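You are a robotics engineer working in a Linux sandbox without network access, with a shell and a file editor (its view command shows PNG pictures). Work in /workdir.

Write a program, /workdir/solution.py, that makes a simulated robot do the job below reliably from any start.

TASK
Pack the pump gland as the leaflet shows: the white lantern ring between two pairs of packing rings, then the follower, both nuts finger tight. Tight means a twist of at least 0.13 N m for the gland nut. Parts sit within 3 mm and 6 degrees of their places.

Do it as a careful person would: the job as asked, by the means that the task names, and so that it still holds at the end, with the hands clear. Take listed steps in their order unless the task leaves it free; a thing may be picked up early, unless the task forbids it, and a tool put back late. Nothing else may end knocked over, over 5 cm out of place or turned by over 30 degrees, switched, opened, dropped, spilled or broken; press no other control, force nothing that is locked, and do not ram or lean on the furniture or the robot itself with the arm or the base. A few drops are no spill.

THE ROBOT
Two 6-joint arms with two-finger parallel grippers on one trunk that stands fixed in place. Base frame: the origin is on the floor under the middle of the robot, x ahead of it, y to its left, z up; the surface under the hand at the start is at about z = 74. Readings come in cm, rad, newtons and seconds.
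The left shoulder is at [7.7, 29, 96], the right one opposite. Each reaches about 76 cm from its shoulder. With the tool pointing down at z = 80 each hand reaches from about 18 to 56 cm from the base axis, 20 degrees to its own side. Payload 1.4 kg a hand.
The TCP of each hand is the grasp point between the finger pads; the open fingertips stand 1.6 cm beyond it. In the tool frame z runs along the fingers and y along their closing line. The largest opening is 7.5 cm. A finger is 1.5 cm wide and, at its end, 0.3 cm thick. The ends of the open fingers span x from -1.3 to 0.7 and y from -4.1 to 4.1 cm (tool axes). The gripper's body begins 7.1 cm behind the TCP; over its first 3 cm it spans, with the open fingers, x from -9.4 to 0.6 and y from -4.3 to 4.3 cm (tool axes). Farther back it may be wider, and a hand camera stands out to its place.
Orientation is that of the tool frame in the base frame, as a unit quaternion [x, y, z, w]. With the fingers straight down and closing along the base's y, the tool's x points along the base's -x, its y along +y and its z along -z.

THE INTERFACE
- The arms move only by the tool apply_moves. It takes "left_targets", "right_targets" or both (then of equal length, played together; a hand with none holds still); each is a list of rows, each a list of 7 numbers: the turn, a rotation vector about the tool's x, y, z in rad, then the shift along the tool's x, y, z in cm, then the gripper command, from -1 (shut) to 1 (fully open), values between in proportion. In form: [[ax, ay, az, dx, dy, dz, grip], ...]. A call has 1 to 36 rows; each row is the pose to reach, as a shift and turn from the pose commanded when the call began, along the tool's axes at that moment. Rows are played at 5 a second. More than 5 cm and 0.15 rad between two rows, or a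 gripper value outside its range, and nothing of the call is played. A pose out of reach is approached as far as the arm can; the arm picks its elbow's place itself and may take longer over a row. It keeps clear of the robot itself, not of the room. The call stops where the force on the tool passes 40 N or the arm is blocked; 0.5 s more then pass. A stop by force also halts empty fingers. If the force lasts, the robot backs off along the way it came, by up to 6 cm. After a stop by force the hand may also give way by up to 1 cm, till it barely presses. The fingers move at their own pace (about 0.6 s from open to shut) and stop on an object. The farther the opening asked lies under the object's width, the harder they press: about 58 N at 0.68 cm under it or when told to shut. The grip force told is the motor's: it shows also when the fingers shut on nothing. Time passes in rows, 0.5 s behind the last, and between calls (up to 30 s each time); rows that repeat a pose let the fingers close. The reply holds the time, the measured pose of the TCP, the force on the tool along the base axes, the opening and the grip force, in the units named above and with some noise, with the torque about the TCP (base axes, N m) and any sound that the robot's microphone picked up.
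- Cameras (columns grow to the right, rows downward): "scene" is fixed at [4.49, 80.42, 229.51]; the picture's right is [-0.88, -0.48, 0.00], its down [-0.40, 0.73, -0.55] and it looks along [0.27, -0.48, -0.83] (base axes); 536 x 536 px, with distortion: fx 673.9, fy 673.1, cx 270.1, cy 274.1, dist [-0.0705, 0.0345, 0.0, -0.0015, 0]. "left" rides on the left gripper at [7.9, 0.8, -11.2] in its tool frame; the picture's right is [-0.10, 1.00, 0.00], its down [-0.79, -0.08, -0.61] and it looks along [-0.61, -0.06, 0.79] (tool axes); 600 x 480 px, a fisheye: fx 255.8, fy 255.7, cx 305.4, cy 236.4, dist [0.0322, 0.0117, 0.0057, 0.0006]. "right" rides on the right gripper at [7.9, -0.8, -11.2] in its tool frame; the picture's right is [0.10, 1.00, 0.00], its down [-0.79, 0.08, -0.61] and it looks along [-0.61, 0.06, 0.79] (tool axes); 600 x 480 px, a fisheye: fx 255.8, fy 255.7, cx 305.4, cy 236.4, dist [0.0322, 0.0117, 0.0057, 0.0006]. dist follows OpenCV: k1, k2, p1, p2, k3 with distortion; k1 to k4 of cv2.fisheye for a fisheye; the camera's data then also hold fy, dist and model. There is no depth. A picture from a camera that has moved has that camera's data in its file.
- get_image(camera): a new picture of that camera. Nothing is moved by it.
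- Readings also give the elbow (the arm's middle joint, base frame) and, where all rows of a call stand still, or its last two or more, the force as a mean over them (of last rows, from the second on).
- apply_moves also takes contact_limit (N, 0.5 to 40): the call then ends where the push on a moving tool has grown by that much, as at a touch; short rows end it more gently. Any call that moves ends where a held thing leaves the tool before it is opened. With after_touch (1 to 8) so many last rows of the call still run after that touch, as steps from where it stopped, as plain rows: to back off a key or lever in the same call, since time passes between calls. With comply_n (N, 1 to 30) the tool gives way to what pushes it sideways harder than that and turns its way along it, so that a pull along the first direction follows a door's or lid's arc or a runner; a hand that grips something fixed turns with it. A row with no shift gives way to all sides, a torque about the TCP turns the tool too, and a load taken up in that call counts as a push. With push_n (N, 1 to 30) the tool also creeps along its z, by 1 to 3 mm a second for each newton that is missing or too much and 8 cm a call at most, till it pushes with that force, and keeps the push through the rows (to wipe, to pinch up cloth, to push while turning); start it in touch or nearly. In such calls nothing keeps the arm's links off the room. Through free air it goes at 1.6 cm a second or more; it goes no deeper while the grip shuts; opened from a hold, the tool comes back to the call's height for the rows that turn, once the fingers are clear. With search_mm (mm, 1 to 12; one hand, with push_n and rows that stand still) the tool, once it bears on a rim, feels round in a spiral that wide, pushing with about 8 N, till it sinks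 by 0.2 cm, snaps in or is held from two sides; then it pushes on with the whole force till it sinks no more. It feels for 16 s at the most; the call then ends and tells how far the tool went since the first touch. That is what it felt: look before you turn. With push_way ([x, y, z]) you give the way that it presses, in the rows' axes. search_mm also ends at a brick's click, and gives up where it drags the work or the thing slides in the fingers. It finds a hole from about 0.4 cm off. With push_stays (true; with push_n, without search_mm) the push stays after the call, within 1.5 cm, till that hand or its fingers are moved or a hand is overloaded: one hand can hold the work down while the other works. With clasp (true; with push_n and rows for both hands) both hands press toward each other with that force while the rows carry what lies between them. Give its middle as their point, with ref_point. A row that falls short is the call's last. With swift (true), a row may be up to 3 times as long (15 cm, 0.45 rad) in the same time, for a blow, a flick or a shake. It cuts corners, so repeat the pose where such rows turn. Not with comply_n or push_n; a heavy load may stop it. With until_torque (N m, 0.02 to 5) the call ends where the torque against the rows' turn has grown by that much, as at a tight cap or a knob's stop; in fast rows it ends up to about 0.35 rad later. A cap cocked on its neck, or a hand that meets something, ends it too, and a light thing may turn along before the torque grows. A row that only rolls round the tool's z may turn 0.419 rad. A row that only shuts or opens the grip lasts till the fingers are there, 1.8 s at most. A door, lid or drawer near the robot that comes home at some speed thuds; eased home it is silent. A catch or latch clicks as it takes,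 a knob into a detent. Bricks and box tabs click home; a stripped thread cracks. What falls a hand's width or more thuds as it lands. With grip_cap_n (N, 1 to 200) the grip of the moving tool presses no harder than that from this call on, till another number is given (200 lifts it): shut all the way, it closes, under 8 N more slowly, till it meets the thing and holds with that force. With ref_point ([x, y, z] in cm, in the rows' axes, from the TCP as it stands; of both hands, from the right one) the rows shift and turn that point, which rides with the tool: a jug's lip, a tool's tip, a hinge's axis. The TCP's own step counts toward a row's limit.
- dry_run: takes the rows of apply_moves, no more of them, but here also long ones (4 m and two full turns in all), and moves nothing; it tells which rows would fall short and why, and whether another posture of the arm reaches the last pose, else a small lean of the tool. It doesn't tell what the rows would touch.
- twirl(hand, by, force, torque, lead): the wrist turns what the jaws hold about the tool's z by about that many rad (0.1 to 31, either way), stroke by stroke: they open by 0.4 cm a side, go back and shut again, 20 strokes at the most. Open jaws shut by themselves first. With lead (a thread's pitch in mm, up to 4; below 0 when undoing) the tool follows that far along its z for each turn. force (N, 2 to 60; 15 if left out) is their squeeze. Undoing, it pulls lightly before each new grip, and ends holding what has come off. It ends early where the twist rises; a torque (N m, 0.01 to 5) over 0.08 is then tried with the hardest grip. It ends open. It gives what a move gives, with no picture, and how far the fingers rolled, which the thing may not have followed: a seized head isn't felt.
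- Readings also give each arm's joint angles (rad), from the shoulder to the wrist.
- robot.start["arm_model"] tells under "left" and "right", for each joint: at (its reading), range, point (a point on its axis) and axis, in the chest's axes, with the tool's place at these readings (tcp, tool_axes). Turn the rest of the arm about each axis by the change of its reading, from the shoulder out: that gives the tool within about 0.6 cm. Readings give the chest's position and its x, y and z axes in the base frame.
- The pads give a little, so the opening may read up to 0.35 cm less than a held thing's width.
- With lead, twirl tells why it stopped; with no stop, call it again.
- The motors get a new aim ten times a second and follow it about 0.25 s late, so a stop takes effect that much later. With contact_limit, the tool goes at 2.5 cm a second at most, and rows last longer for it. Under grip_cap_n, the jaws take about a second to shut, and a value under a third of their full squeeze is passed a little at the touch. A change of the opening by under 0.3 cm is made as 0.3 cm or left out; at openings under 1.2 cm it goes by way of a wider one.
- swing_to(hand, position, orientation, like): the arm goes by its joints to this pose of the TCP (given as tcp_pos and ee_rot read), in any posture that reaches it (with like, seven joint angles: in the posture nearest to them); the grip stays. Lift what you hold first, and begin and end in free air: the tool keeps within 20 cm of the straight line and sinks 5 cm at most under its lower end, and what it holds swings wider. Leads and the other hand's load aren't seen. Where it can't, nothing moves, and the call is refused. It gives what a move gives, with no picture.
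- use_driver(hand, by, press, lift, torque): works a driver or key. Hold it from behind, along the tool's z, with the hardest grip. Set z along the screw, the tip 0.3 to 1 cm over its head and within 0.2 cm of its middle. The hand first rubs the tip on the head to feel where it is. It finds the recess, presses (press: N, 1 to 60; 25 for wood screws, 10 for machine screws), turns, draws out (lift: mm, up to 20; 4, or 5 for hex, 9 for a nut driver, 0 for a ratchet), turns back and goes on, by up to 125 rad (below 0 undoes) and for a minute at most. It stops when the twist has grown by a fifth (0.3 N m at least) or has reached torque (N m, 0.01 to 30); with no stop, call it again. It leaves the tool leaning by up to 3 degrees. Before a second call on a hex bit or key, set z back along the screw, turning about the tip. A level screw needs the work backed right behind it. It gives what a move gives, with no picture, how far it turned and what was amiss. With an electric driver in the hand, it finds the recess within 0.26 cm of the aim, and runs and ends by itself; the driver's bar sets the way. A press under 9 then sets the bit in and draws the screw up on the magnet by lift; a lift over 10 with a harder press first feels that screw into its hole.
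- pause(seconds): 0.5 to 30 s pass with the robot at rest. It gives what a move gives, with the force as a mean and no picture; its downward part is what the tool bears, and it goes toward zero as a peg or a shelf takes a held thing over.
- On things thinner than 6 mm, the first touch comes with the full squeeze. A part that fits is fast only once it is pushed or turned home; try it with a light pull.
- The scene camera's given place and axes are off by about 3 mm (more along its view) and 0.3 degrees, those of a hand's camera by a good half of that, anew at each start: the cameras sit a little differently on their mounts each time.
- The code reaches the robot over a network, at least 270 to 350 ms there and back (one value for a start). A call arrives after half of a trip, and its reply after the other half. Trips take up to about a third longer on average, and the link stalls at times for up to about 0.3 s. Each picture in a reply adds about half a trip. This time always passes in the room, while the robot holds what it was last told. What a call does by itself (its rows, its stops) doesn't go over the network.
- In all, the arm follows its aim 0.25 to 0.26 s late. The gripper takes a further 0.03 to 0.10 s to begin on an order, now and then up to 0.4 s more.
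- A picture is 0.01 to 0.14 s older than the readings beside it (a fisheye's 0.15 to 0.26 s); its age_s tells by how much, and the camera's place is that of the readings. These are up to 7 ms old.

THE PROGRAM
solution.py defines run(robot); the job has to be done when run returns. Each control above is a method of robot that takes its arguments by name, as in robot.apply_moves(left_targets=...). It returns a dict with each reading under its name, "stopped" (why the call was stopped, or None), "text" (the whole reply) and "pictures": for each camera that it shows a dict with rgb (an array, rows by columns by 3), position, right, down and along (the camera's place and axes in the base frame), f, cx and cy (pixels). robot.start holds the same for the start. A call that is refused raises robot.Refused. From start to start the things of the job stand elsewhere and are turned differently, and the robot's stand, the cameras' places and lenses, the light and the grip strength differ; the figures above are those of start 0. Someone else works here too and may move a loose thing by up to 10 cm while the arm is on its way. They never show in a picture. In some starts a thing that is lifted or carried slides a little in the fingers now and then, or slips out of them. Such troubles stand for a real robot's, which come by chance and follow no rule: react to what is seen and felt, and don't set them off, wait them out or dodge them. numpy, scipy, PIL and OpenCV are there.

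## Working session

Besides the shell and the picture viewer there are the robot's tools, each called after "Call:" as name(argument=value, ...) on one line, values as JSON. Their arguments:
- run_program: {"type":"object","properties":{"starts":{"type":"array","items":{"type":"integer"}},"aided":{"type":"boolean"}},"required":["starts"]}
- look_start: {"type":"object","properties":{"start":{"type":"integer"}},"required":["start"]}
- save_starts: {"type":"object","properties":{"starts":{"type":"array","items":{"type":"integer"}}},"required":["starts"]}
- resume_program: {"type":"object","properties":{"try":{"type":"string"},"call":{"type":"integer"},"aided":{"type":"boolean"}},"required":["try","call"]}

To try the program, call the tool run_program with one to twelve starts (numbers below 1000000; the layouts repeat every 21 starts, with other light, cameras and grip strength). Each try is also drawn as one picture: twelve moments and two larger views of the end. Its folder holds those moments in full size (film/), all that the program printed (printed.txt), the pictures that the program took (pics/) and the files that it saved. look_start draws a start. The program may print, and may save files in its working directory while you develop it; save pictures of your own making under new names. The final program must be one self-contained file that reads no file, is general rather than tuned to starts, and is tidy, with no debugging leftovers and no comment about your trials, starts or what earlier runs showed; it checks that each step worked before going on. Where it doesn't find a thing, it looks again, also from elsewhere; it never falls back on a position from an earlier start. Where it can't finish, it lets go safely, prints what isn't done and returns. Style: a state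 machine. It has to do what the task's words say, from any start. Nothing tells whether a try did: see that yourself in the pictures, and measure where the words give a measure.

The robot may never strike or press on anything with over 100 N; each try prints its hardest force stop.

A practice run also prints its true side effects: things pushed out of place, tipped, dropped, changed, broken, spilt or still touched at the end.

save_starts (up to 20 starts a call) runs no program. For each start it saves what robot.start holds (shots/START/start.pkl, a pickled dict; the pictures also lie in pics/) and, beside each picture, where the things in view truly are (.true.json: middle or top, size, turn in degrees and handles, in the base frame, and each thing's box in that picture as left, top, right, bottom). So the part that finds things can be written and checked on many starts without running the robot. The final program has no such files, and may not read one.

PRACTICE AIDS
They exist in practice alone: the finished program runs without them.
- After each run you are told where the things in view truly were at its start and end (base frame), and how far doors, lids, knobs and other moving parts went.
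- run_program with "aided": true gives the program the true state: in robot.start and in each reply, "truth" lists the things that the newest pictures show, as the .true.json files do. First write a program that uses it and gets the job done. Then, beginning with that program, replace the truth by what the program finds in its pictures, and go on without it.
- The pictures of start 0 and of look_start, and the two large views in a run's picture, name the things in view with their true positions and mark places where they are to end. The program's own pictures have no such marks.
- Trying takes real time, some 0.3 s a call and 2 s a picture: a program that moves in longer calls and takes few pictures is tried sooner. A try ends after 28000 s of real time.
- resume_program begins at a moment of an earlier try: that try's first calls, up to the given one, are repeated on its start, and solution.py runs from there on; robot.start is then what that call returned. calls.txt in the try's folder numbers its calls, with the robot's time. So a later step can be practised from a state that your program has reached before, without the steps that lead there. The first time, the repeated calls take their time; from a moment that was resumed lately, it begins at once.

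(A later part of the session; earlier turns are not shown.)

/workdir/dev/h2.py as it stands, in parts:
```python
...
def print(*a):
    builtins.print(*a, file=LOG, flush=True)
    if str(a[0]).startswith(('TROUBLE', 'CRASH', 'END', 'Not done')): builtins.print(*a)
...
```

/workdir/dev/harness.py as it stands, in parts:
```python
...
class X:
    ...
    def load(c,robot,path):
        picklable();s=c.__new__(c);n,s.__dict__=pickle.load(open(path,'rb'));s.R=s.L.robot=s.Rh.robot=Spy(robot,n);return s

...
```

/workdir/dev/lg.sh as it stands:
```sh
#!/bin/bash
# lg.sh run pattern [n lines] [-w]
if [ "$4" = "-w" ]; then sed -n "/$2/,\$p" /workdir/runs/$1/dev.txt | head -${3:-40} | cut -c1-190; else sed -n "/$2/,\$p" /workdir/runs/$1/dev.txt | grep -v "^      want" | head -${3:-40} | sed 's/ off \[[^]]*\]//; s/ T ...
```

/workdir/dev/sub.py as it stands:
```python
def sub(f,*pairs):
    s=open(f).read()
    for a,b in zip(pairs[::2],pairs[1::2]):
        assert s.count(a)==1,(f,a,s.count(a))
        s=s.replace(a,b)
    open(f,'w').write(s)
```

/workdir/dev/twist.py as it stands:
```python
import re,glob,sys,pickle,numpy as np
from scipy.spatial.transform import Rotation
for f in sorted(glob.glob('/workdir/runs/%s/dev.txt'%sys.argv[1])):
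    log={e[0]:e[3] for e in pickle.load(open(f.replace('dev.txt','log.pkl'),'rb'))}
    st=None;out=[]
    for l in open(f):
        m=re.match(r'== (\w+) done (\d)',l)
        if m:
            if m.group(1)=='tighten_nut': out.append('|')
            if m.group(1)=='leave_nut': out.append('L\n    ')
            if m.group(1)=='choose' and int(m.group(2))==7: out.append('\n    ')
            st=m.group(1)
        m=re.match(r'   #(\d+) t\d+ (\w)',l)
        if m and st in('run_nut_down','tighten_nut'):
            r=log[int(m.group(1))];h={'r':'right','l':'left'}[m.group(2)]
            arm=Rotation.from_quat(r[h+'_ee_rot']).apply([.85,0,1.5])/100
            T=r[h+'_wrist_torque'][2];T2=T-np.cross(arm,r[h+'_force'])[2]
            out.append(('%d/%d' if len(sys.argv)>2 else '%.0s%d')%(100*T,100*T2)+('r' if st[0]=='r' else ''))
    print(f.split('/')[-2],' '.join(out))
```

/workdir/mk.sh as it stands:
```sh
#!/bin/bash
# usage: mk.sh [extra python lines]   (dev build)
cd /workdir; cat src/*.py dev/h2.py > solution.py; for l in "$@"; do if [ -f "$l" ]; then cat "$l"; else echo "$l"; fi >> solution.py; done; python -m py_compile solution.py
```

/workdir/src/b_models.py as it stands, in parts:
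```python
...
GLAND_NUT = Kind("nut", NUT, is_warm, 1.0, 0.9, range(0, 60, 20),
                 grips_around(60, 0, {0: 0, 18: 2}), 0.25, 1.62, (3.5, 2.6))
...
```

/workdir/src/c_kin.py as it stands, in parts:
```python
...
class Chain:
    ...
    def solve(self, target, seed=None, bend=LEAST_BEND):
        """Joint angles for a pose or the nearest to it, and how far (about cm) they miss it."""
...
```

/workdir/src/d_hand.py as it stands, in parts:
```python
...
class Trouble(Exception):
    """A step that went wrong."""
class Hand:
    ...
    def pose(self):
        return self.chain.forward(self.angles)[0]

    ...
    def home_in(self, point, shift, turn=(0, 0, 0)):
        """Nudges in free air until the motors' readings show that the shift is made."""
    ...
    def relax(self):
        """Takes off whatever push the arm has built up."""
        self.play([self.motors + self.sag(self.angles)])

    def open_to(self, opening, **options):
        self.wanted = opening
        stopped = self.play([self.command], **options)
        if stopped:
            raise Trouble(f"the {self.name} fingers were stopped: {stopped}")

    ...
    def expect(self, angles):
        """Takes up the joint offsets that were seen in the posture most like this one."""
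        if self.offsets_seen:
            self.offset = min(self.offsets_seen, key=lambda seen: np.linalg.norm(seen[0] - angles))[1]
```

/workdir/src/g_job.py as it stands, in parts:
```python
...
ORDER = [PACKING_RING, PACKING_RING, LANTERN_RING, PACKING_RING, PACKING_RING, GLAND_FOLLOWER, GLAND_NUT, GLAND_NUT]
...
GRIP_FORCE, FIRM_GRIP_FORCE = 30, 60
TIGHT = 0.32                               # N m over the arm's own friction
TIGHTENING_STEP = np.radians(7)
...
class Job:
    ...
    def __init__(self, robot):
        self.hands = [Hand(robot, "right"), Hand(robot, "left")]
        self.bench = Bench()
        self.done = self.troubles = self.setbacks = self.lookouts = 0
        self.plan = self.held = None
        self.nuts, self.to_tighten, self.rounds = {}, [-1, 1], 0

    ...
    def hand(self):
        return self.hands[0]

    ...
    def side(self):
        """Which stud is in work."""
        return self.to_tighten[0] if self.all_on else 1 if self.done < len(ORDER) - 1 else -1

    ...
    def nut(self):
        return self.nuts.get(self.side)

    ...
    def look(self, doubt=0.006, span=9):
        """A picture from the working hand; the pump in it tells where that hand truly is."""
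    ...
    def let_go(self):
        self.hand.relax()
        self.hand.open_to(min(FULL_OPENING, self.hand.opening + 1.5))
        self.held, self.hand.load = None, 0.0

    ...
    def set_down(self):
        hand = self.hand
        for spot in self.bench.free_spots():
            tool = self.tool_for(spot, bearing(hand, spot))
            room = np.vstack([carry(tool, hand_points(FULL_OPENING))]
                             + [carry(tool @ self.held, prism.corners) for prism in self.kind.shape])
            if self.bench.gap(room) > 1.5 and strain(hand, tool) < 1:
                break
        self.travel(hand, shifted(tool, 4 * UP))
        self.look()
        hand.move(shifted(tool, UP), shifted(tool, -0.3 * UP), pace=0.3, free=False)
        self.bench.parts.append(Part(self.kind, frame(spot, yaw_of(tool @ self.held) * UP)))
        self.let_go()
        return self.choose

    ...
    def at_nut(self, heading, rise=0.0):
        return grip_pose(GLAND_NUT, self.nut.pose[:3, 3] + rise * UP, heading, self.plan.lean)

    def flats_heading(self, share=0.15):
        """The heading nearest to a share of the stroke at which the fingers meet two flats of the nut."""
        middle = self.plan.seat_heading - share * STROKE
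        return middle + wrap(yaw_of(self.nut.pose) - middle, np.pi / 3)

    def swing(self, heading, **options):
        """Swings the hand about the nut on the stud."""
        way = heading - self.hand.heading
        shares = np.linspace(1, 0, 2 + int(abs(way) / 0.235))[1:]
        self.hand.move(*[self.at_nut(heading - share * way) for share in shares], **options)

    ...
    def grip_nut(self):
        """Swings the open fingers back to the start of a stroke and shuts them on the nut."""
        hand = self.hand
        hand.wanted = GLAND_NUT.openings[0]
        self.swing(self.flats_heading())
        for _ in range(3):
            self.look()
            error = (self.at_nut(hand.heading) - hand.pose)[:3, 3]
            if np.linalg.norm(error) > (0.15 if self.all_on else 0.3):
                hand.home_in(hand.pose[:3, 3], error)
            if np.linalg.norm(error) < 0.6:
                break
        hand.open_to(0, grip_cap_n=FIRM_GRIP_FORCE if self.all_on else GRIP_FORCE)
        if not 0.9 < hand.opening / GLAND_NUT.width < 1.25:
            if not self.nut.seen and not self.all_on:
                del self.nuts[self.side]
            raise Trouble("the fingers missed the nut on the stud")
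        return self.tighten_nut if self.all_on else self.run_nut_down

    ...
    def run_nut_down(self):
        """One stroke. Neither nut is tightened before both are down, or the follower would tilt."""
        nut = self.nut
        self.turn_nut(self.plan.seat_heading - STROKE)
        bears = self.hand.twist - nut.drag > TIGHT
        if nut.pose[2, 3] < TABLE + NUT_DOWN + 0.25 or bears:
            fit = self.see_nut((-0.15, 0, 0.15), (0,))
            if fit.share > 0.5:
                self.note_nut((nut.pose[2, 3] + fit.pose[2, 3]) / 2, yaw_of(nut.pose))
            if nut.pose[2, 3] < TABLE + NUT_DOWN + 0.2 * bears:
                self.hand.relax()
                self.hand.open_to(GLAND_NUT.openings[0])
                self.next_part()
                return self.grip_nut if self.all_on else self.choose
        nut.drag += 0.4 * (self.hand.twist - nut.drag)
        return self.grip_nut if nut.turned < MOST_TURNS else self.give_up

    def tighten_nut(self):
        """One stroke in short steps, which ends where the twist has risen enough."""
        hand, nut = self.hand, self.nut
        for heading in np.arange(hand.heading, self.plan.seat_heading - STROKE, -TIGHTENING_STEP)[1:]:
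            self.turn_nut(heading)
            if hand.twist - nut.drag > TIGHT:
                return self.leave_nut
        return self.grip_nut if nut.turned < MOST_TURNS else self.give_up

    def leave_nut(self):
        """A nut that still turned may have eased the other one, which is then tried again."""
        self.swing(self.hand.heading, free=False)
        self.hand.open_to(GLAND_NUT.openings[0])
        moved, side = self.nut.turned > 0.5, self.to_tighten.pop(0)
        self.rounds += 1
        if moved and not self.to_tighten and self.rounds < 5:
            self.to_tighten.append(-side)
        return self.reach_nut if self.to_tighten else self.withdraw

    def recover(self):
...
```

```bash
cd /workdir && python - <<'EOF'
exec(open('dev/sub.py').read())
sub('src/g_job.py','''        self.swing(self.flats_heading())
        for _ in range(3):
            self.look()
            error = (self.at_nut(hand.heading) - hand.pose)[:3, 3]
            if np.linalg.norm(error) > (0.15 if self.all_on else 0.3):
                hand.home_in(hand.pose[:3, 3], error)
            if np.linalg.norm(error) < 0.6:
                break
''','''        hand.expect(hand.solve(self.at_nut(self.flats_heading())))
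        self.swing(self.flats_heading())
        for most in (2.0, 0.6):
            self.look()
            error = (self.at_nut(hand.heading) - hand.pose)[:3, 3]
            if np.linalg.norm(error) > most:
                raise Trouble("the fingers don't get round the nut on the stud")
            if np.linalg.norm(error) > (0.15 if self.all_on else 0.3):
                hand.home_in(hand.pose[:3, 3], error)
            if np.linalg.norm(error) < 0.6:
                break
''','NUT_DOWN + 0.25 or bears','NUT_DOWN + 0.2 or bears')
EOF
./mk.sh "MOST_TROUBLES=14"; python dev/twist.py '024_*' | cut -c1-200; df -h /workdir | tail -1; du -sh runs
```

```text
024_start40 11r 15r 7r 8r 10r 7r 9r 11r 9r 8r 10r 10r 12r 0r -4r 
     10r 15r 9r 13r 13r 14r 13r 12r 18r 11r 16r -4r -1r | 13 10 10 14 12 13 12 12 13 14 17 17 13 14 10 13 15 | 15 14 14 11 17 15 12 15 15 14 12 12 15 13 15 17 14 | 12 11 15 14 13 14 13 13 10 14 17 13 
     | 20 23 19 17 20 21 26 25 26 29 31 29 32 29 36 33 | 36 37 42 L
     | 11 19 18 18 15 17 16 14 17 17 20 21 20 18 71 L
     | 12 12 17 19 16 16 15 16 16 19 20 19 18 16 17 19 | 74 L
     | 51 L
    
024_start47 16r 11r 13r 15r 16r 17r 15r 16r 16r 13r 13r 11r 2r 0r 
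     10r 6r 8r 9r 8r 10r 12r 9r 10r 12r 11r 9r 4r -2r | 13 8 11 10 13 18 13 10 10 12 6 7 9 12 10 9 9 | 12 12 12 13 14 11 19 7 11 11 10 13 12 8 11 12 10 | 11 10 13 10 13 11 15 13 14 17 17 20 26 38 38 4
     | 15 20 23 26 22 24 24 30 23 23 24 29 32 30 20 27 | 29 36 38 33 43 37 42 42 46 L
     | 90 L
    
024_start52 16r 11r 13r 16r 14r 13r 15r 14r 11r 14r 11r 14r 3r 3r 
     9r 10r 11r 12r 9r 13r 10r 12r 8r 12r 13r 9r 0r 2r | 12 13 10 10 12 13 12 10 11 10 10 8 11 14 12 10 12 | 12 11 9 10 11 13 10 11 10 11 9 13 10 13 10 13 9 | 8 12 11 13 9 13 13 12 9 11 9 18 19 19 27 
     | 17 14 13 10 11 18 16 14 10 13 15 17 20 15 18 15 17 | 29 32 43 42 41 47 L
     | 55 L
    
024_start55 
024_start57 14r 16r 13r 12r 13r 17r 13r 11r 13r 15r 10r 14r 2r 2r 
     8r 7r 9r 9r 9r 10r 12r 12r 11r 13r 12r 7r -2r -5r | 13 11 12 10 11 12 11 11 13 15 9 11 9 12 11 9 13 | 12 12 11 11 11 17 10 6 12 12 11 11 9 10 14 14 12 | 13 12 12 10 15 10 11 13 13 11 22 20 27 37 
     | 21 20 23 24 25 22 21 28 22 31 29 32 31 29 37 33 | 34 18 16 18 16 14 19 15 15 13 15 19 14 18 11 19 18 17 | 82 L
     | 61 L
    
024_start59 20r 16r 15r 15r 15r 14r 16r 15r 17r 18r 16r -4r 1r 
     9r 11r 14r 12r 12r 10r 11r 9r 10r 9r 11r 0r -2r | 14 12 14 8 15 14 16 12 10 11 11 11 9 11 12 12 13 | 8 12 9 12 9 12 12 16 11 12 12 12 7 11 11 11 13 | 9 11 15 9 12 12 14 14 14 12 13 13 11 14 16 14
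     | 19 21 19 19 21 23 20 21 22 27 27 25 32 31 28 32 | 26 25 30 26 33 31 36 35 32 40 41 41 42 45 44 52 L
     | 69 L
    
/dev/vda        252G  6.0G   76G   8% /
4.6G	runs
```

```bash
cd /workdir && cat > dev/tight.py <<'EOF'
import re,glob,sys,pickle,numpy as np
for f in sorted(glob.glob('/workdir/runs/%s/dev.txt'%sys.argv[1])):
    log={e[0]:e[3] for e in pickle.load(open(f.replace('dev.txt','log.pkl'),'rb'))}
    st=None;out=[];print(f.split('/')[-2]);done=0;W=[]
    for l in open(f):
        m=re.match(r'== (\w+) done (\d)',l)
        if m:
            if st=='tighten_nut': print('     ',' '.join(out),' w %.2f..%.2f'%(min(W),max(W)),'LEAVE'*(m[1]=='leave_nut')); out=[];W=[]
            st,done=m[1],int(m[2])
        m=re.match(r'   @(\d+)',l)
        if m and done==8 and log[int(m[1])].get('truth'):
            T=sorted([t for t in log[int(m[1])]['truth'] if 'centre' in t and('nut' in t['name'] or 'foll' in t['name'])],key=lambda t:(t['name'],t['centre'][1]))
            print('  ',m[1],st[:5],*['%s %.1f %.1f y%.0f t%s |'%(t['name'][6],t['centre'][1],t['centre'][2],t['yaw'],t['tilt']) for t in T])
        m=re.match(r'   #(\d+) t\d+ (\w)',l)
        if m and st=='tighten_nut':
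            r=log[int(m[1])];h={'r':'right','l':'left'}[m[2]]
            out.append('%d'%(100*r[h+'_wrist_torque'][2]));W.append(r[h+'_gripper_width'])
            if 'sound' in r['text'] or 'click' in r['text']: out.append('SOUND')
EOF
python dev/tight.py '024_start57'; python dev/tight.py '024_start40'; grep -il "click\|crack\|thud" runs/02*/dev.txt
```

```text
024_start57
   411 grip_ f -10.0 83.1 y-91 t0 | n -14.8 85.0 y-161 t0 | n -5.2 85.0 y-91 t0 |
      12 10 11 9 10 11 10 11 13 15 9 11 9 12 11 8 12  w 1.60..1.60 
   434 grip_ f -10.0 83.1 y-91 t0 | n -14.8 84.9 y80 t0 | n -5.2 85.0 y-91 t0 |
      11 11 10 10 10 16 10 6 12 12 11 11 9 10 14 13 11  w 1.60..1.60 
   454 grip_ f -10.0 83.1 y-91 t0 | n -14.8 84.9 y-40 t0 | n -5.2 85.0 y-91 t0 |
      11 11 11 9 14 9 10 13 13 12 22 20 27 37 40 34 33  w 1.60..1.62 
   476 grip_ f -10.0 83.1 y-89 t1 | n -14.8 84.8 y-153 t0 | n -5.2 85.0 y-91 t0 |
      37 56  w 1.62..1.62 LEAVE
   486 reach f -10.0 83.1 y-89 t1 | n -14.8 84.8 y-167 t0 | n -5.2 85.0 y-90 t0 |
   489 grip_ f -10.0 83.1 y-89 t1 | n -14.8 84.8 y-167 t0 | n -5.2 85.0 y-90 t0 |
      17 17 20 21 23 20 20 27 22 31 28 31 28 27 34 31  w 1.60..1.60 
   511 grip_ f -10.0 83.1 y-91 t1 | n -14.8 84.8 y-157 t0 | n -5.2 84.9 y158 t0 |
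      30 14 13 15 13 12 18 14 14 13 15 18 13 17 9 17 16 14  w 1.60..1.60 
   535 grip_ f -10.0 83.1 y-91 t0 | n -14.8 84.9 y-152 t0 | n -5.2 84.9 y32 t0 |
      78  w 1.66..1.66 LEAVE
   542 reach f -10.0 83.1 y-91 t0 | n -14.8 84.9 y-152 t0 | n -5.2 84.9 y31 t0 |
   545 grip_ f -10.0 83.1 y-91 t0 | n -14.8 84.9 y-152 t0 | n -5.2 84.9 y31 t0 |
      60  w 1.60..1.60 LEAVE
024_start40
   397 grip_ f -20.0 83.1 y-91 t0 | n -24.8 85.0 y-112 t0 | n -15.2 85.0 y137 t0 |
      11 8 8 13 11 12 12 12 13 13 15 15 11 12 7 10 12  w 1.58..1.58 
   420 grip_ f -20.0 83.1 y-90 t0 | n -24.8 85.0 y128 t0 | n -15.2 85.0 y137 t0 |
      13 12 12 10 16 15 12 15 15 14 11 10 12 11 13 14 11  w 1.58..1.58 
   443 grip_ f -20.0 83.1 y-90 t0 | n -24.8 84.9 y10 t0 | n -15.2 85.0 y137 t0 |
      10 9 13 13 12 13 13 13 11 14 16 11 14 11 12 16 10  w 1.58..1.58 
   464 grip_ f -20.0 83.1 y-91 t0 | n -24.8 84.9 y-109 t0 | n -15.2 85.0 y137 t0 |
      8 14 13 11 15 17 15 13 15 12 14 19 25 28 31 41 41 51  w 1.58..1.62 LEAVE
   488 reach f -20.0 83.1 y-89 t1 | n -24.8 84.8 y131 t0 | n -15.2 85.0 y135 t0 |
   491 grip_ f -20.0 83.1 y-89 t1 | n -24.8 84.8 y131 t0 | n -15.2 85.0 y135 t0 |
      21 24 20 18 21 22 27 26 27 28 31 28 32 28 36 33  w 1.58..1.58 
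   512 grip_ f -20.0 83.1 y-91 t1 | n -24.8 84.8 y135 t0 | n -15.2 84.9 y24 t0 |
      37 38 43  w 1.58..1.58 LEAVE
   521 reach f -20.0 83.1 y-91 t0 | n -24.8 84.8 y135 t0 | n -15.2 84.9 y5 t0 |
   524 grip_ f -20.0 83.1 y-91 t0 | n -24.8 84.8 y135 t0 | n -15.2 84.9 y5 t0 |
      9 17 16 16 14 16 15 14 18 18 21 20 18 16 68  w 1.58..1.62 LEAVE
   548 reach f -20.0 83.1 y-90 t1 | n -24.8 84.8 y36 t1 | n -15.2 84.9 y9 t0 |
   551 grip_ f -20.0 83.1 y-90 t1 | n -24.8 84.8 y37 t1 | n -15.2 84.9 y9 t0 |
      14 13 18 20 17 17 16 17 16 19 20 19 18 16 17 19  w 1.58..1.58 
   573 grip_ f -20.0 83.1 y-91 t0 | n -24.8 84.8 y43 t0 | n -15.2 84.9 y-100 t0 |
      75  w 1.62..1.62 LEAVE
   582 reach f -20.0 83.1 y-91 t0 | n -24.8 84.8 y43 t0 | n -15.2 84.9 y-100 t0 |
   585 grip_ f -20.0 83.1 y-91 t0 | n -24.8 84.8 y43 t0 | n -15.2 84.9 y-100 t0 |
      50  w 1.58..1.58 LEAVE
```

```bash
cd /workdir && for s in 024_start47 024_start52 024_start59 023_start36 023_start54; do python dev/tight.py $s | grep -v reach | tail -10 | cut -c1-110; echo; done; python - <<'EOF'
import pickle
L=pickle.load(open('/workdir/runs/024_start57/log.pkl','rb'))
print([e[3]['truth'] for e in L if e[0]==545][0])
print([e[3]['text'] for e in L if e[0]==538][0])
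EOF
```

```text
   457 grip_ f -10.0 83.1 y89 t0 | n -14.8 84.9 y139 t0 | n -5.2 85.0 y-91 t0 |
      13 13 13 14 15 12 20 8 12 12 11 14 13 9 12 13 11  w 1.59..1.59 
   480 grip_ f -10.0 83.1 y89 t0 | n -14.8 84.9 y20 t0 | n -5.2 85.0 y-91 t0 |
      12 11 14 11 14 12 16 14 15 18 18 21 27 39 39 46  w 1.59..1.59 LEAVE
   506 grip_ f -10.0 83.1 y91 t1 | n -14.8 84.8 y-88 t0 | n -5.2 85.0 y-92 t0 |
      13 18 21 24 21 23 23 30 23 22 23 27 30 27 18 24  w 1.59..1.59 
   528 grip_ f -10.0 83.1 y89 t1 | n -14.8 84.8 y-78 t0 | n -5.2 84.9 y160 t0 |
      26 33 36 31 41 36 41 41 46  w 1.59..1.62 LEAVE
   549 grip_ f -10.0 83.1 y89 t0 | n -14.8 84.9 y-78 t0 | n -5.2 84.9 y96 t0 |
      91  w 1.65..1.65 LEAVE

   464 grip_ f -10.0 83.1 y90 t0 | n -14.8 84.9 y-99 t0 | n -5.2 85.0 y-152 t0 |
      7 11 10 13 9 13 13 12 9 11 9 18 19 18 26 30 34  w 1.59..1.59 
   484 grip_ f -10.0 83.1 y91 t1 | n -14.8 84.8 y145 t0 | n -5.2 85.0 y-151 t0 |
      37 49  w 1.59..1.59 LEAVE
   498 grip_ f -10.0 83.1 y91 t1 | n -14.8 84.8 y134 t0 | n -5.2 85.0 y-150 t0 |
      14 12 11 8 10 17 15 14 10 12 14 15 18 12 16 12 13  w 1.59..1.59 
   521 grip_ f -10.0 83.1 y90 t1 | n -14.8 84.8 y135 t0 | n -5.2 84.9 y92 t0 |
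      26 30 40 40 40 46  w 1.59..1.59 LEAVE
   537 grip_ f -10.0 83.1 y89 t0 | n -14.8 84.8 y135 t0 | n -5.2 84.9 y51 t0 |
      54  w 1.59..1.59 LEAVE

   459 grip_ f -10.0 83.1 y89 t0 | n -14.8 84.9 y-44 t0 | n -5.2 85.0 y-34 t0 |
      10 8 7 8 15 14 13 13 12 13 14 13 13 10 17 22 22  w 1.59..1.59 
   479 grip_ f -10.0 83.1 y90 t1 | n -14.8 84.8 y-163 t0 | n -5.2 85.0 y-35 t0 |
      20 35 34 41  w 1.59..1.60 LEAVE
   492 grip_ f -10.0 83.1 y91 t1 | n -14.8 84.8 y175 t0 | n -5.2 85.0 y-33 t0 |
      15 17 15 16 19 21 19 20 23 27 26 24 30 28 25 28  w 1.59..1.59 
   512 grip_ f -10.0 83.1 y89 t1 | n -14.8 84.8 y-179 t0 | n -5.2 85.0 y-142 t0 |
      20 19 24 21 28 28 33 33 31 40 41 40 40 42 42 49  w 1.59..1.60 LEAVE
   540 grip_ f -10.0 83.1 y89 t1 | n -14.8 84.8 y-178 t0 | n -5.2 84.9 y105 t0 |
      68  w 1.62..1.62 LEAVE

023_start36
   507 grip_ f -10.0 83.1 y-91 t0 | n -14.8 84.9 y-40 t0 | n -5.2 84.9 y149 t0 |
      8 10 13 13 14 15 22 28 32 44  w 1.58..1.58 LEAVE
   527 grip_ f -10.0 83.1 y-90 t0 | n -14.8 84.9 y-109 t0 | n -5.2 84.9 y149 t0 |
      19 13 14 15 19 19 23 21 28 28 28 32 39  w 1.58..1.61 LEAVE
   550 grip_ f -10.0 83.1 y-90 t0 | n -14.8 84.9 y-106 t0 | n -5.2 84.9 y66 t0 |
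      80  w 1.63..1.63 LEAVE

023_start54
   484 grip_ f -10.0 83.1 y-91 t0 | n -14.8 84.9 y-39 t0 | n -5.2 85.0 y-83 t0 |
   488 grip_ f -10.0 83.1 y-91 t0 | n -14.8 84.9 y-39 t0 | n -5.2 85.0 y-83 t0 |
      9 13 11 13 17 10 12 11 14 16 20 21 26 38  w 1.60..1.60 LEAVE
   513 grip_ f -10.0 83.1 y-89 t1 | n -14.8 84.8 y-136 t0 | n -5.2 85.0 y-82 t0 |
      10 9 17 16 16 16 18 24 25 23 25 26 23 28 23 25 23 26  w 1.60..1.60 
   537 grip_ f -10.0 83.1 y-91 t0 | n -14.8 84.8 y-131 t0 | n -5.2 84.9 y154 t0 |
      13 11 13 15 11 15 14 16 14 48  w 1.60..1.60 LEAVE
   559 grip_ f -10.0 83.1 y-91 t0 | n -14.8 84.9 y-130 t0 | n -5.2 84.9 y82 t0 |
      66  w 1.60..1.60 LEAVE

[{'name': 'packing ring', 'centre': [54.0, -10.0, 77.9], 'size': [4.4, 4.4, 1.0], 'yaw': -111.0, 'tilt': 0, 'foot_top_z': [77.4, 78.4]}, {'name': 'packing ring', 'centre': [54.0, -10.0, 76.9], 'size': [4.4, 4.4, 1.0], 'yaw': -86.0, 'tilt': 0, 'foot_top_z': [76.4, 77.4]}, {'name': 'lantern ring', 'centre': [54.0, -9.9, 79.1], 'size': [4.4, 4.4, 1.4], 'yaw': -119.0, 'tilt': 0, 'foot_top_z': [78.4, 79.8]}, {'name': 'packing ring', 'centre': [54.0, -9.9, 81.3], 'size': [4.4, 4.4, 1.0], 'yaw': -91.0, 'tilt': 0, 'foot_top_z': [80.8, 81.8]}, {'name': 'packing ring', 'centre': [54.0, -10.0, 80.3], 'size': [4.4, 4.4, 1.0], 'yaw': -132.0, 'tilt': 0, 'foot_top_z': [79.8, 80.8]}, {'name': 'gland follower', 'centre': [54.0, -10.0, 83.1], 'size': [11.8, 5.2, 2.6], 'yaw': -91.0, 'tilt': 0, 'foot_top_z': [81.8, 84.4]}, {'name': 'gland nut', 'centre': [54.0, -5.2, 84.9], 'size': [2.0, 1.7, 1.0], 'yaw': 31.0, 'tilt': 0, 'foot_top_z': [84.4, 85.4]}, {'name': 'gland nut', 'centre': [54.0, -14.8, 84.9], 'size': [2.0, 1.7, 1.0], 'yaw': -152.0, 'tilt': 0, 'foot_top_z': [84.4, 85.4]}, {'name': 'leaflet', 'centre': [82.5, -17.1, 87.3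], 'size': [42.0, 19.3, 26.5], 'yaw': -89.0, 'tilt': 0, 'foot_top_z': [74.0, 100.5]}]
t: 1112.0
left_tcp_pos: [25.11, 39.13, 100.95]
left_ee_rot: [-0.188, 0.982, 0.007, 0.034]
left_force: [-0.4, -0.3, -0.1]
left_wrist_torque: [0.0, -0.01, -0.03]
left_gripper_width: 5.8
left_grasp_force: 0.0
left_joint angles: [-0.435, -0.12, 0.0, 1.812, 1.381, 1.569, -0.056]
left_elbow: [4.91, 29.5, 122.2]
right_tcp_pos: [53.72, -5.82, 86.34]
right_ee_rot: [-0.631, 0.685, 0.257, 0.258]
right_force: [-10.4, -1.3, -1.5]
right_wrist_torque: [-0.07, -0.06, 0.08]
right_gripper_width: 1.62
right_grasp_force: 59.3
right_joint angles: [0.326, 0.913, 0.0, 1.04, 0.866, 0.887, -1.047]
right_elbow: [27.71, -22.59, 112.11]
right joints allow a turn about the tool's z of: [3.142, -0.873]
chest position: [0.01, -0.0, 95.98]
chest axes: [[1.0, 0.0, 0.0], [0.0, 1.0, 0.0], [0.0, 0.0, 1.0]]
```

```bash
cd /workdir && python - <<'EOF'
exec(open('dev/sub.py').read())
sub('src/g_job.py',
'TIGHT = 0.32                               # N m over the arm\'s own friction','SNUG, TIGHT = 0.3, 0.43                    # N m over the arm\'s own friction',
'self.nuts, self.to_tighten, self.rounds = {}, [-1, 1], 0','self.nuts, self.stood_fast = {}, []',
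'return self.to_tighten[0] if self.all_on else 1 if self.done < len(ORDER) - 1 else -1','return 1 if self.done < len(ORDER) - 1 or len(self.stood_fast) % 2 else -1',
'bears = self.hand.twist - nut.drag > TIGHT','bears = self.hand.twist - nut.drag > SNUG',
'''                self.hand.relax()
                self.hand.open_to(GLAND_NUT.openings[0])
''','''                self.let_go()
''',
'''            if hand.twist - nut.drag > TIGHT:
''','''            pried_open = hand.opening > GLAND_NUT.width + 0.04
            if hand.twist - nut.drag > (SNUG if pried_open else TIGHT):
''',
'''        """A nut that still turned may have eased the other one, which is then tried again."""
        self.swing(self.hand.heading, free=False)
        self.hand.open_to(GLAND_NUT.openings[0])
        moved, side = self.nut.turned > 0.5, self.to_tighten.pop(0)
        self.rounds += 1
        if moved and not self.to_tighten and self.rounds < 5:
            self.to_tighten.append(-side)
        return self.reach_nut if self.to_tighten else self.withdraw
''','''        """A nut that still turned may have eased the other, so they are tried by turns until neither gives."""
        self.let_go()
        self.stood_fast.append(self.nut.turned < 0.35)
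        return self.withdraw if all(self.stood_fast[-2:]) or len(self.stood_fast) > 11 else self.reach_nut
''')
EOF
./mk.sh "MOST_TROUBLES=14"; rm -rf runs/00* runs/01[0-5]*
```

```text
(no output)
```

Call:
run_program(starts=[76,42,44,45,46,49,50,51], aided=true)

```text
start 76: the program ran to its end; ended at 1056 s after 510 calls; force stops 0; side effects: none; picture: runs/025_start76/film.png
truly, at the start (base frame, cm): packing ring middle [34.8, 5.4, 74.5], turned -96.0 degrees; packing ring middle [40.1, 20.3, 74.5], turned -90.0 degrees; lantern ring middle [54.8, 9.9, 74.7], turned -108.0 degrees; packing ring middle [65.6, -3.7, 74.5], turned -68.0 degrees; packing ring middle [56.2, 26.2, 74.5], turned -117.0 degrees; gland follower middle [59.7, -36.3, 75.3], turned -47.0 degrees; gland nut middle [48.1, -22.8, 74.5], turned -108.0 degrees; gland nut middle [43.9, -38.5, 74.5], turned -75.0 degrees
truly, at the end (base frame, cm): packing ring middle [54.0, -10.0, 81.3], turned -78.0 degrees; gland follower middle [54.0, -10.0, 83.1], turned 89.0 degrees; gland nut middle [54.0, -14.8, 84.9], turned 176.0 degrees; gland nut middle [54.0, -5.2, 84.9], turned 56.0 degrees
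TROUBLE descend 6 201 the nut isn't where it should be
END done 8 t 1055.5 pump (array([ 54.26, -10.25]), np.float64(-0.6))

start 42: the program ran to its end; ended at 1180 s after 560 calls; force stops 0; side effects: none; picture: runs/025_start42/film.png
truly, at the start (base frame, cm): packing ring middle [53.3, 3.2, 74.5], turned -96.0 degrees; packing ring middle [38.3, 6.1, 74.5], turned -100.0 degrees; lantern ring middle [53.1, 12.6, 74.7], turned -92.0 degrees; packing ring middle [64.9, 2.2, 74.5], turned -87.0 degrees; packing ring middle [46.3, 27.6, 74.5], turned -90.0 degrees; gland follower middle [57.9, -23.2, 75.3], turned -81.0 degrees; gland nut middle [56.1, -34.6, 74.5], turned -100.0 degrees; gland nut middle [60.7, -41.4, 74.5], turned -109.0 degrees
truly, at the end (base frame, cm): packing ring middle [54.0, -9.9, 81.3], turned -100.0 degrees; gland follower middle [54.0, -10.0, 83.1], turned -91.0 degrees; gland nut middle [54.0, -5.2, 84.9], turned 19.0 degrees; gland nut middle [54.0, -14.8, 84.8], turned 102.0 degrees
END done 8 t 1180.2 pump (array([ 54.05, -10.22]), np.float64(-1.2))

start 44: the program ran to its end; ended at 1083 s after 512 calls; force stops 0; side effects: none; picture: runs/025_start44/film.png
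truly, at the start (base frame, cm): packing ring middle [39.6, -3.4, 74.5], turned -97.0 degrees; packing ring middle [46.0, 18.6, 74.5], turned -60.0 degrees; lantern ring middle [55.7, 16.6, 74.7], turned -104.0 degrees; packing ring middle [62.3, 4.7, 74.5], turned -69.0 degrees; packing ring middle [53.4, 27.2, 74.5], turned -68.0 degrees; gland follower middle [60.2, -34.0, 75.3], turned -41.0 degrees; gland nut middle [38.3, -18.5, 74.5], turned -127.0 degrees; gland nut middle [45.2, -36.1, 74.5], turned -105.0 degrees
truly, at the end (base frame, cm): packing ring middle [54.0, -9.9, 81.3], turned -79.0 degrees; gland follower middle [54.1, -10.0, 83.1], turned 90.0 degrees; gland nut middle [54.0, -14.8, 84.9], turned -178.0 degrees; gland nut middle [54.0, -5.2, 84.9], turned -21.0 degrees
END done 8 t 1082.4 pump (array([ 54.23, -10.47]), np.float64(-0.1))

start 45: the program ran to its end; ended at 1138 s after 552 calls; force stops 0; side effects: none; picture: runs/025_start45/film.png
truly, at the start (base frame, cm): packing ring middle [46.0, 3.7, 74.5], turned -67.0 degrees; packing ring middle [43.2, 19.5, 74.5], turned -119.0 degrees; lantern ring middle [56.3, 10.5, 74.7], turned -79.0 degrees; packing ring middle [63.5, 1.7, 74.5], turned -88.0 degrees; packing ring middle [55.8, 19.9, 74.5], turned -61.0 degrees; gland follower middle [64.2, -34.6, 75.3], turned -83.0 degrees; gland nut middle [48.5, -20.7, 74.5], turned -125.0 degrees; gland nut middle [41.2, -35.9, 74.5], turned -62.0 degrees
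truly, at the end (base frame, cm): packing ring middle [54.0, -10.0, 81.3], turned -99.0 degrees; gland follower middle [54.0, -10.0, 83.1], turned 89.0 degrees; gland nut middle [54.0, -14.8, 84.9], turned 153.0 degrees; gland nut middle [54.0, -5.2, 84.9], turned 136.0 degrees
TROUBLE drop_ring 1 64 the left hand can't reach [53. -9. 85.]
TROUBLE align 1 67 the left hand can't reach [53. -9. 89.]
TROUBLE align 1 70 the left hand can't reach [53. -9. 89.]
TROUBLE align 1 73 the left hand can't reach [53. -9. 89.]
TROUBLE align 1 76 the left hand can't reach [54. -9. 89.]
END done 8 t 1137.4 pump (array([53.78, -9.7 ]), np.float64(-0.0))

start 46: the program ran to its end; ended at 1020 s after 515 calls; force stops 0; side effects: none; picture: runs/025_start46/film.png
truly, at the start (base frame, cm): packing ring middle [33.7, 5.9, 74.5], turned -121.0 degrees; packing ring middle [47.5, 16.4, 74.5], turned -124.0 degrees; lantern ring middle [57.0, 16.5, 74.7], turned -78.0 degrees; packing ring middle [57.5, 5.5, 74.5], turned -127.0 degrees; packing ring middle [58.6, 28.3, 74.5], turned -80.0 degrees; gland follower middle [60.4, -25.0, 75.3], turned -99.0 degrees; gland nut middle [36.5, -27.9, 74.5], turned -70.0 degrees; gland nut middle [50.0, -32.8, 74.5], turned -102.0 degrees
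truly, at the end (base frame, cm): packing ring middle [54.0, -9.9, 81.3], turned -147.0 degrees; gland follower middle [54.1, -10.0, 83.1], turned -91.0 degrees; gland nut middle [54.0, -5.2, 84.9], turned 87.0 degrees; gland nut middle [54.0, -14.8, 84.9], turned -124.0 degrees
TROUBLE descend 2 73 the lantern ring isn't where it should be
END done 8 t 1020.2 pump (array([ 54.19, -10.22]), np.float64(-0.0))

start 49: the program ran to its end; ended at 1184 s after 672 calls; force stops 0; side effects: none; picture: runs/025_start49/film.png
truly, at the start (base frame, cm): packing ring middle [41.9, 3.4, 74.5], turned -54.0 degrees; packing ring middle [44.7, 20.3, 74.5], turned -107.0 degrees; lantern ring middle [52.1, 2.0, 74.7], turned -76.0 degrees; packing ring middle [59.7, 11.2, 74.5], turned -111.0 degrees; packing ring middle [59.7, 27.6, 74.5], turned -115.0 degrees; gland follower middle [55.7, -33.2, 75.3], turned -103.0 degrees; gland nut middle [41.6, -31.0, 74.5], turned -95.0 degrees; gland nut middle [34.8, -34.7, 74.5], turned -95.0 degrees
truly, at the end (base frame, cm): packing ring middle [54.0, -9.9, 81.2], turned -135.0 degrees; gland follower middle [54.0, -10.0, 83.0], turned -90.0 degrees; gland nut middle [38.2, -8.3, 74.5], turned -25.0 degrees; gland nut middle [34.8, -34.7, 74.5], turned -95.0 degrees
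TROUBLE thread_shaft 1 60 the packing ring didn't go over the shaft
TROUBLE align 2 85 the left arm was stopped: stopped in row 6 (left hand): the held thing left the tool; the commanded pose is now the measured one
TROUBLE descend 5 203 the fingers don't get round the follower
TROUBLE descend 5 233 the fingers don't get round the follower
TROUBLE thread_shaft 5 305 the follower didn't go over the shaft
TROUBLE align 5 331 the follower can't be lined up
TROUBLE thread_shaft 5 350 the follower didn't go over the shaft
TROUBLE thread_shaft 5 363 the follower didn't go over the shaft
TROUBLE align 5 389 the follower can't be lined up
TROUBLE align 6 486 the nut can't be lined up
TROUBLE align 6 516 the nut can't be lined up
TROUBLE align 6 546 the nut can't be lined up
TROUBLE align 6 576 the nut can't be lined up
TROUBLE align 6 606 the nut can't be lined up
TROUBLE align 6 662 the nut can't be lined up
Not done: nut, nut, tightening the nuts
END done 6 t 1183.9 pump (array([54.26, -9.87]), np.float64(0.2))

start 50: the program ran to its end; ended at 1062 s after 516 calls; force stops 0; side effects: none; picture: runs/025_start50/film.png
truly, at the start (base frame, cm): packing ring middle [42.2, 8.8, 74.5], turned -124.0 degrees; packing ring middle [39.2, 17.9, 74.5], turned -82.0 degrees; lantern ring middle [58.8, 1.2, 74.7], turned -128.0 degrees; packing ring middle [51.6, 7.6, 74.5], turned -102.0 degrees; packing ring middle [55.7, 17.2, 74.5], turned -118.0 degrees; gland follower middle [55.2, -26.3, 75.3], turned -87.0 degrees; gland nut middle [48.1, -23.1, 74.5], turned -97.0 degrees; gland nut middle [43.2, -30.2, 74.5], turned -110.0 degrees
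truly, at the end (base frame, cm): packing ring middle [54.0, -9.9, 81.3], turned -113.0 degrees; gland follower middle [54.0, -10.0, 83.1], turned -91.0 degrees; gland nut middle [54.0, -5.2, 84.9], turned -65.0 degrees; gland nut middle [54.0, -14.8, 84.9], turned -139.0 degrees
TROUBLE descend 6 210 the nut isn't where it should be
END done 8 t 1062.2 pump (array([54.28, -9.93]), np.float64(-0.5))

start 51: the program ran to its end; ended at 1086 s after 518 calls; force stops 0; side effects: none; picture: runs/025_start51/film.png
truly, at the start (base frame, cm): packing ring middle [45.9, 11.8, 74.5], turned -99.0 degrees; packing ring middle [46.0, 21.5, 74.5], turned -75.0 degrees; lantern ring middle [48.6, 3.1, 74.7], turned -71.0 degrees; packing ring middle [68.4, 10.6, 74.5], turned -106.0 degrees; packing ring middle [59.9, 13.8, 74.5], turned -66.0 degrees; gland follower middle [55.8, -21.9, 75.3], turned -108.0 degrees; gland nut middle [43.1, -19.4, 74.5], turned -96.0 degrees; gland nut middle [54.8, -32.7, 74.5], turned -78.0 degrees
truly, at the end (base frame, cm): packing ring middle [54.0, -9.9, 81.3], turned -91.0 degrees; gland follower middle [54.0, -10.0, 83.1], turned -91.0 degrees; gland nut middle [54.0, -5.2, 84.9], turned 82.0 degrees; gland nut middle [54.0, -14.8, 84.9], turned -91.0 degrees
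END done 8 t 1086.3 pump (array([54.29, -9.78]), np.float64(-0.7))
```

```bash
cd /workdir; python dev/stats.py '025_*'; grep "^== descend" runs/025_start49/dev.txt | cut -c1-150; dev/lg.sh 025_start49 "== align done 6 call 4[89]" 48 -w | sed 's/ T \[[^]]*\]//'
```

```text
025_start42 | 0r35 d9 a13 e1.49 | 1l49 d8 a9 e1.22 | 2l49 d9 a14 e1.12 | 3r35 d9 a8 e1.51 search search | 4l49 d7 a9 e1.22 | 5r42 d9 a11 e1.39 | 6r42 d10 a26 e1.16 | 7r35 d8 a15 e1.16
025_start44 | 0r35 d8 a9 e1.48 | 1l49 d8 a15 e1.18 tamp_ring | 2l49 d9 a15 e1.23 | 3l49 d9 a11 e1.24 | 4l49 d9 a11 e1.21 | 5r42 d9 a12 e1.18 | 6r42 d7 a11 e0.93 | 7r35 d9 a11 e1.15
025_start45 | 0r35 d9 a11 e1.50 | 1l42 d9 a9 e0.37 drop_ring! a3! e0.53 a3! e0.54 a3! e0.52 a3! e0.53 set_down | 1r35 d8 a6 e1.51 | 2l42 d5 a12 e0.78 | 3l42 d9 a13 e0.76 | 4l49 d9 a9 e1.16 | 5r49 d8 set_down | 5r35 d9 a16 e1.22 | 6r42 d9 a10 e1.01 | 7r35 d9 a5 e1.23
025_start46 | 0r35 d9 a12 e1.45 | 1l49 d9 a6 e1.14 | 2l49 d3! | 2l49 d9 a11 e1.21 | 3l49 d9 a12 e1.17 | 4l49 d9 a13 e1.21 | 5r42 d13 a19 e1.24 | 6r42 d8 a10 e0.74 | 7r35 d8 a11 e0.99
025_start49 | 0r35 d9 a11 e1.46 | 1l49 d9 a5 e1.18 thread_shaft! a7 e1.19 | 2l49 d5 a1! e1.56 | 2l42 d8 a14 e0.79 | 3l49 d5 a9 e1.19 | 4l49 d9 a8 e1.22 | 5r35 d24! search | 5r42 d24! search search search search search | 5r35 d17 a25 e0.93 thread_shaft! a26! e0.83 a17 e0.78 thread_shaft! a11 e0.74 thread_shaft! a26! e0.53 set_down search search search search | 5r35 d9 a13 e1.06 | 6r42 d9 a26! e1.33 a30! e1.33 a30! e1.20 a30! e1.24 a30! e1.14 set_down | 6r42 d13 a32! e1.10
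025_start50 | 0r35 d9 a6 e1.48 | 1l49 d9 a7 e1.21 | 2l49 d10 a19 e1.19 | 3l49 d8 a9 e1.12 | 4l49 d9 a11 e1.22 | 5r35 d7 a14 e1.16 | 6r42 d3! | 6r42 d7 a9 e1.20 | 7r35 d9 a15 e1.26
025_start51 | 0l42 d5 a15 e0.86 | 1l49 d9 a11 e1.07 | 2r35 d9 a9 e1.43 | 3l49 d13 a13 e1.09 search | 4l49 d9 a14 e1.05 | 5r42 d8 a11 e1.24 | 6r42 d8 a13 e0.90 | 7r35 d5 a11 e1.12
025_start76 | 0r35 d9 a8 e1.41 | 1l49 d8 a12 e1.17 | 2l49 d9 a6 e1.14 | 3l49 d8 a15 e1.15 | 4l49 d9 a8 e1.17 | 5r42 d8 a11 e1.15 | 6r42 d3! | 6r42 d5 a19 e0.81 | 7r35 d9 a7 e1.00
== descend done 0 call 9 t 26 right packing ring cost 6.6 at [42.16  3.48 74.05] head 45 lean 35 open 6.2 seat 23
== descend done 1 call 42 t 82 left packing ring cost 7.8 at [44.83 20.59 73.97] head 30 lean 49 open 6.2 seat -40
== descend done 2 call 77 t 141 left lantern ring cost 9.2 at [52.2   2.27 74.18] head -60 lean 49 open 6.2 seat -40
== descend done 2 call 89 t 163 left lantern ring cost 11.6 at [53.53  2.03 74.16] head -60 lean 42 open 6.2 seat -40
== descend done 3 call 123 t 216 left packing ring cost 9.0 at [59.86 27.91 73.94] head 1 lean 49 open 6.2 seat -40
== descend done 4 call 149 t 259 left packing ring cost 9.4 at [59.94 11.33 74.01] head -15 lean 49 open 6.2 seat -40
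== descend done 5 call 179 t 312 right follower cost 8.6 at [ 55.9  -32.93  74.01] head 62 lean 35 open 7.5 seat 75
== descend done 5 call 209 t 367 right follower cost 10.8 at [ 56.06 -33.08  74.08] head 61 lean 42 open 7.5 seat 75
== descend done 5 call 259 t 485 right follower cost 13.8 at [ 56.48 -33.05  74.01] head 37 lean 35 open 7.5 seat 74
== descend done 5 call 411 t 746 right follower cost 6.2 at [ 38.61 -10.38  73.96] head 33 lean 35 open 7.5 seat 435
== descend done 6 call 449 t 811 right nut cost 8.2 at [ 41.88 -30.99  74.  ] head -39 lean 42 open 3.5 seat 87
== descend done 6 call 615 t 1086 right nut cost 8.2 at [41.08 -5.52 73.93] head 38 lean 42 open 3.5 seat 87
== align done 6 call 486 t 873
   #487 t875 r rows 6 F [0.2, 1.1, -3.2] w 1.62 26.8  
      want [0, -26, -95, 120, 0, 0] miss [7, -19, 25, 9, 0, 2] trail [7, -72, 13, 0, -2, 7] lag [[-1, -54, -2, -3, -34, -4], [18, -12, 40, -3, 7, 30]]
   #488 t877 r rows 8 F [4.3, 0.4, 2.4] w 1.62 27.3  
      want [0, -35, 123, -34, -11, 11] miss [7, -14, 10, -39, 12, 2] trail [7, -27, 50, -42, -22, 32] lag [[-1, -54, -2, -18, -26, -4], [18, -12, 40, -3, 7, 30]]
   @489 pump 0.17/148 2:0.14/0.17 NOANCHOR jump [0. 0. 0.] off [  -9   98 -187  135   -9   -2] corner [-0.6   4.26 13.1 ]
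      part 0.73/120 [-0.63  4.19 12.68] tilt [2.4 3.1] yaw 147.6 inhand [1.12 0.02 1.8 ] TRUE [52.1, -6.1, 86.8] 26.0 5
   #490 t880 r rows 5 F [7.6, 0.3, -0.5] w 1.62 26.6  
      want [-8, -8, 64, -119, -41, 11] miss [4, -7, 8, -23, -1, 2] trail [4, -59, 48, -40, -26, 32] lag [[2, -54, -2, -28, -26, -4], [18, -12, 40, -3, 7, 30]]
   @491 pump 0.18/137 2:0.18/0.16 NOANCHOR jump [0. 0. 0.] off [  -9   98 -187  135   -9   -2] corner [-0.09  4.38 12.43]
      part 0.72/120 [-0.1   4.31 11.93] tilt [0.9 0.9] yaw 147.4 inhand [1.2  0.   1.82] TRUE [52.5, -6.1, 86.0] 26.0 3
   #492 t882 r rows 4 F [-8.1, -2.5, 0.0] w 1.62 26.6  
      want [3, 8, 0, -19, -8, 2] miss [2, 5, 21, -11, -3, 0] trail [19, -8, 21, -39, -28, 30] lag [[2, -54, -2, -34, -27, -4], [18, -9, 40, -3, 7, 30]]
   #493 t884 r rows 5 F [-10.0, -2.4, -0.5] w 1.62 26.7  
      want [2, 14, 0, 12, 0, -1] miss [2, 12, 7, 9, 0, -1] trail [20, 3, 7, 5, 0, 4] lag [[2, -54, -2, -34, -27, -4], [18, -1, 40, 3, 7, 30]]
   #494 t886 r rows 6 F [-7.8, -1.5, 0.0] w 1.62 26.7  
      want [3, 15, 0, 16, 0, -1] miss [3, 5, 16, -3, 0, 5] trail [20, 4, 16, -1, 0, 7] lag [[2, -54, -2, -34, -27, -4], [18, 3, 40, 0, 7, 30]]
   @495 pump 0.21/144 2:0.11/0.21 NOANCHOR jump [0. 0. 0.] off [  -9   98 -187  135   -9   -2] corner [ 0.58  4.67 13.  ]
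      part 0.78/120 [ 0.59  4.59 12.5 ] tilt [-0.4  1. ] yaw 147.7 inhand [ 1.21 -0.01  1.81] TRUE [53.2, -5.7, 86.7] 27.0 4
   #496 t888 r rows 6 F [-7.4, -1.6, -0.7] w 1.62 26.5  
      want [1, 15, 0, 12, -7, 5] miss [1, 1, 14, 1, 0, 3] trail [19, 2, 14, 1, -27, 31] lag [[2, -54, -2, -34, -27, -4], [18, 2, 40, 1, 7, 30]]
   #497 t890 r rows 5 F [-9.1, -1.2, -0.6] w 1.62 26.2  
      want [0, 8, 0, 15, -1, 3] miss [0, -1, 15, -8, -1, 3] trail [7, -1, 15, -8, -28, 33] lag [[2, -54, -2, -34, -28, -4], [18, 0, 40, -5, 7, 30]]
   #498 t892 r rows 4 F [-7.1, -0.5, 0.0] w 1.62 26.6  
      want [1, 6, 0, 7, -1, 2] miss [7, -3, 25, -7, -1, 2] trail [7, -3, 25, -13, 0, 33] lag [[2, -54, -2, -34, -28, -4], [18, -2, 40, -11, 7, 30]]
   @499 pump 0.30/133 2:0.13/0.30 NOANCHOR jump [0. 0. 0.] off [  -9   98 -187  135   -9   -2] corner [ 0.74  4.49 12.8 ]
      part 0.77/120 [ 0.73  4.38 12.31] tilt [1.1 1.4] yaw 147.4 inhand [ 1.22 -0.    1.78] TRUE [53.5, -5.8, 86.6] 26.0 4
   #500 t894 r rows 6 F [-9.4, -2.3, -0.3] w 1.62 26.7  
      want [5, 11, 0, 16, -8, 3] miss [5, 1, 12, 13, 4, 3] trail [23, -3, 12, 1, -24, 33] lag [[2, -54, -2, -34, -25, -4], [18, -2, 40, -2, 7, 30]]
   #501 t896 r rows 6 F [-10.6, -2.2, -0.1] w 1.62 26.5  
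      want [5, 7, 0, 24, 3, 2] miss [4, 3, 16, 0, -4, 2] trail [21, 0, 16, -3, 1, 33] lag [[2, -54, -2, -34, -25, -4], [18, -1, 40, -2, 3, 30]]
   #502 t898 r rows 5 F [-6.7, -1.6, 0.8] w 1.62 26.4  
      want [4, 10, 0, 17, -2, 1] miss [3, -2, 29, -3, -2, 1] trail [21, -2, 29, -7, -28, 4] lag [[2, -54, -2, -34, -27, -4], [18, -2, 40, -5, 3, 30]]
   @503 pump 0.38/123 2:0.10/0.38 NOANCHOR jump [0. 0. 0.] off [  -9   98 -187  135   -9   -2] corner [ 0.85  4.71 12.99]
      part 0.74/120 [ 0.84  4.56 12.51] tilt [1.9 1.3] yaw 147.6 inhand [ 1.23 -0.02  1.75] TRUE [53.8, -5.6, 86.8] 27.0 4
   #504 t901 r rows 6 F [-8.6, -1.7, -0.1] w 1.62 26.2  
      want [4, 12, 0, 25, -1, 1] miss [4, 1, 19, -1, -1, 8] trail [22, -2, 19, -8, -2, 7] lag [[2, -54, -2, -34, -27, -4], [18, -2, 40, -7, 3, 30]]
   #505 t903 r rows 6 F [-7.1, -1.7, 0.1] w 1.62 26.5  
      want [4, 11, 0, 17, -1, 7] miss [2, 1, 21, 8, -1, -4] trail [20, -3, 21, 0, 0, 25] lag [[2, -54, -2, -34, -27, -4], [18, -3, 40, -2, 3, 27]]
   #506 t905 r rows 6 F [-9.8, -1.8, 0.2] w 1.62 26.5  
      want [3, 10, 0, 28, 2, -5] miss [3, -2, 25, -1, 2, 4] trail [21, -6, 25, -4, 5, 2] lag [[2, -54, -2, -34, -27, 0], [18, -5, 40, -4, 4, 27]]
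   @507 pump 0.27/139 2:0.14/0.27 NOANCHOR jump [0. 0. 0.] off [  -9   98 -187  135   -9   -2] corner [ 0.76  4.79 12.91]
      part 0.72/120 [ 0.74  4.62 12.43] tilt [3.2 1.6] yaw 147.8 inhand [ 1.24 -0.02  1.73] TRUE [53.9, -5.4, 86.8] 27.0 5
   #508 t907 r rows 6 F [-9.0, -1.7, 0.1] w 1.62 26.2  
      want [4, 11, 0, 22, 3, 3] miss [2, 7, 19, 6, 2, 3] trail [19, 0, 19, 1, 5, 29] lag [[2, -54, -2, -34, -27, 0], [18, -1, 40, 0, 5, 29]]
   #509 t909 r rows 6 F [-9.2, -2.0, -0.2] w 1.62 26.5  
      want [3, 15, 0, 24, 5, 2] miss [3, 1, 23, 1, 1, 0] trail [21, 0, 23, 0, 6, 29] lag [[2, -54, -2, -34, -27, 0], [18, 0, 40, 0, 6, 29]]
   #510 t911 r rows 6 F [-9.8, -0.5, -0.5] w 1.62 25.6  
```

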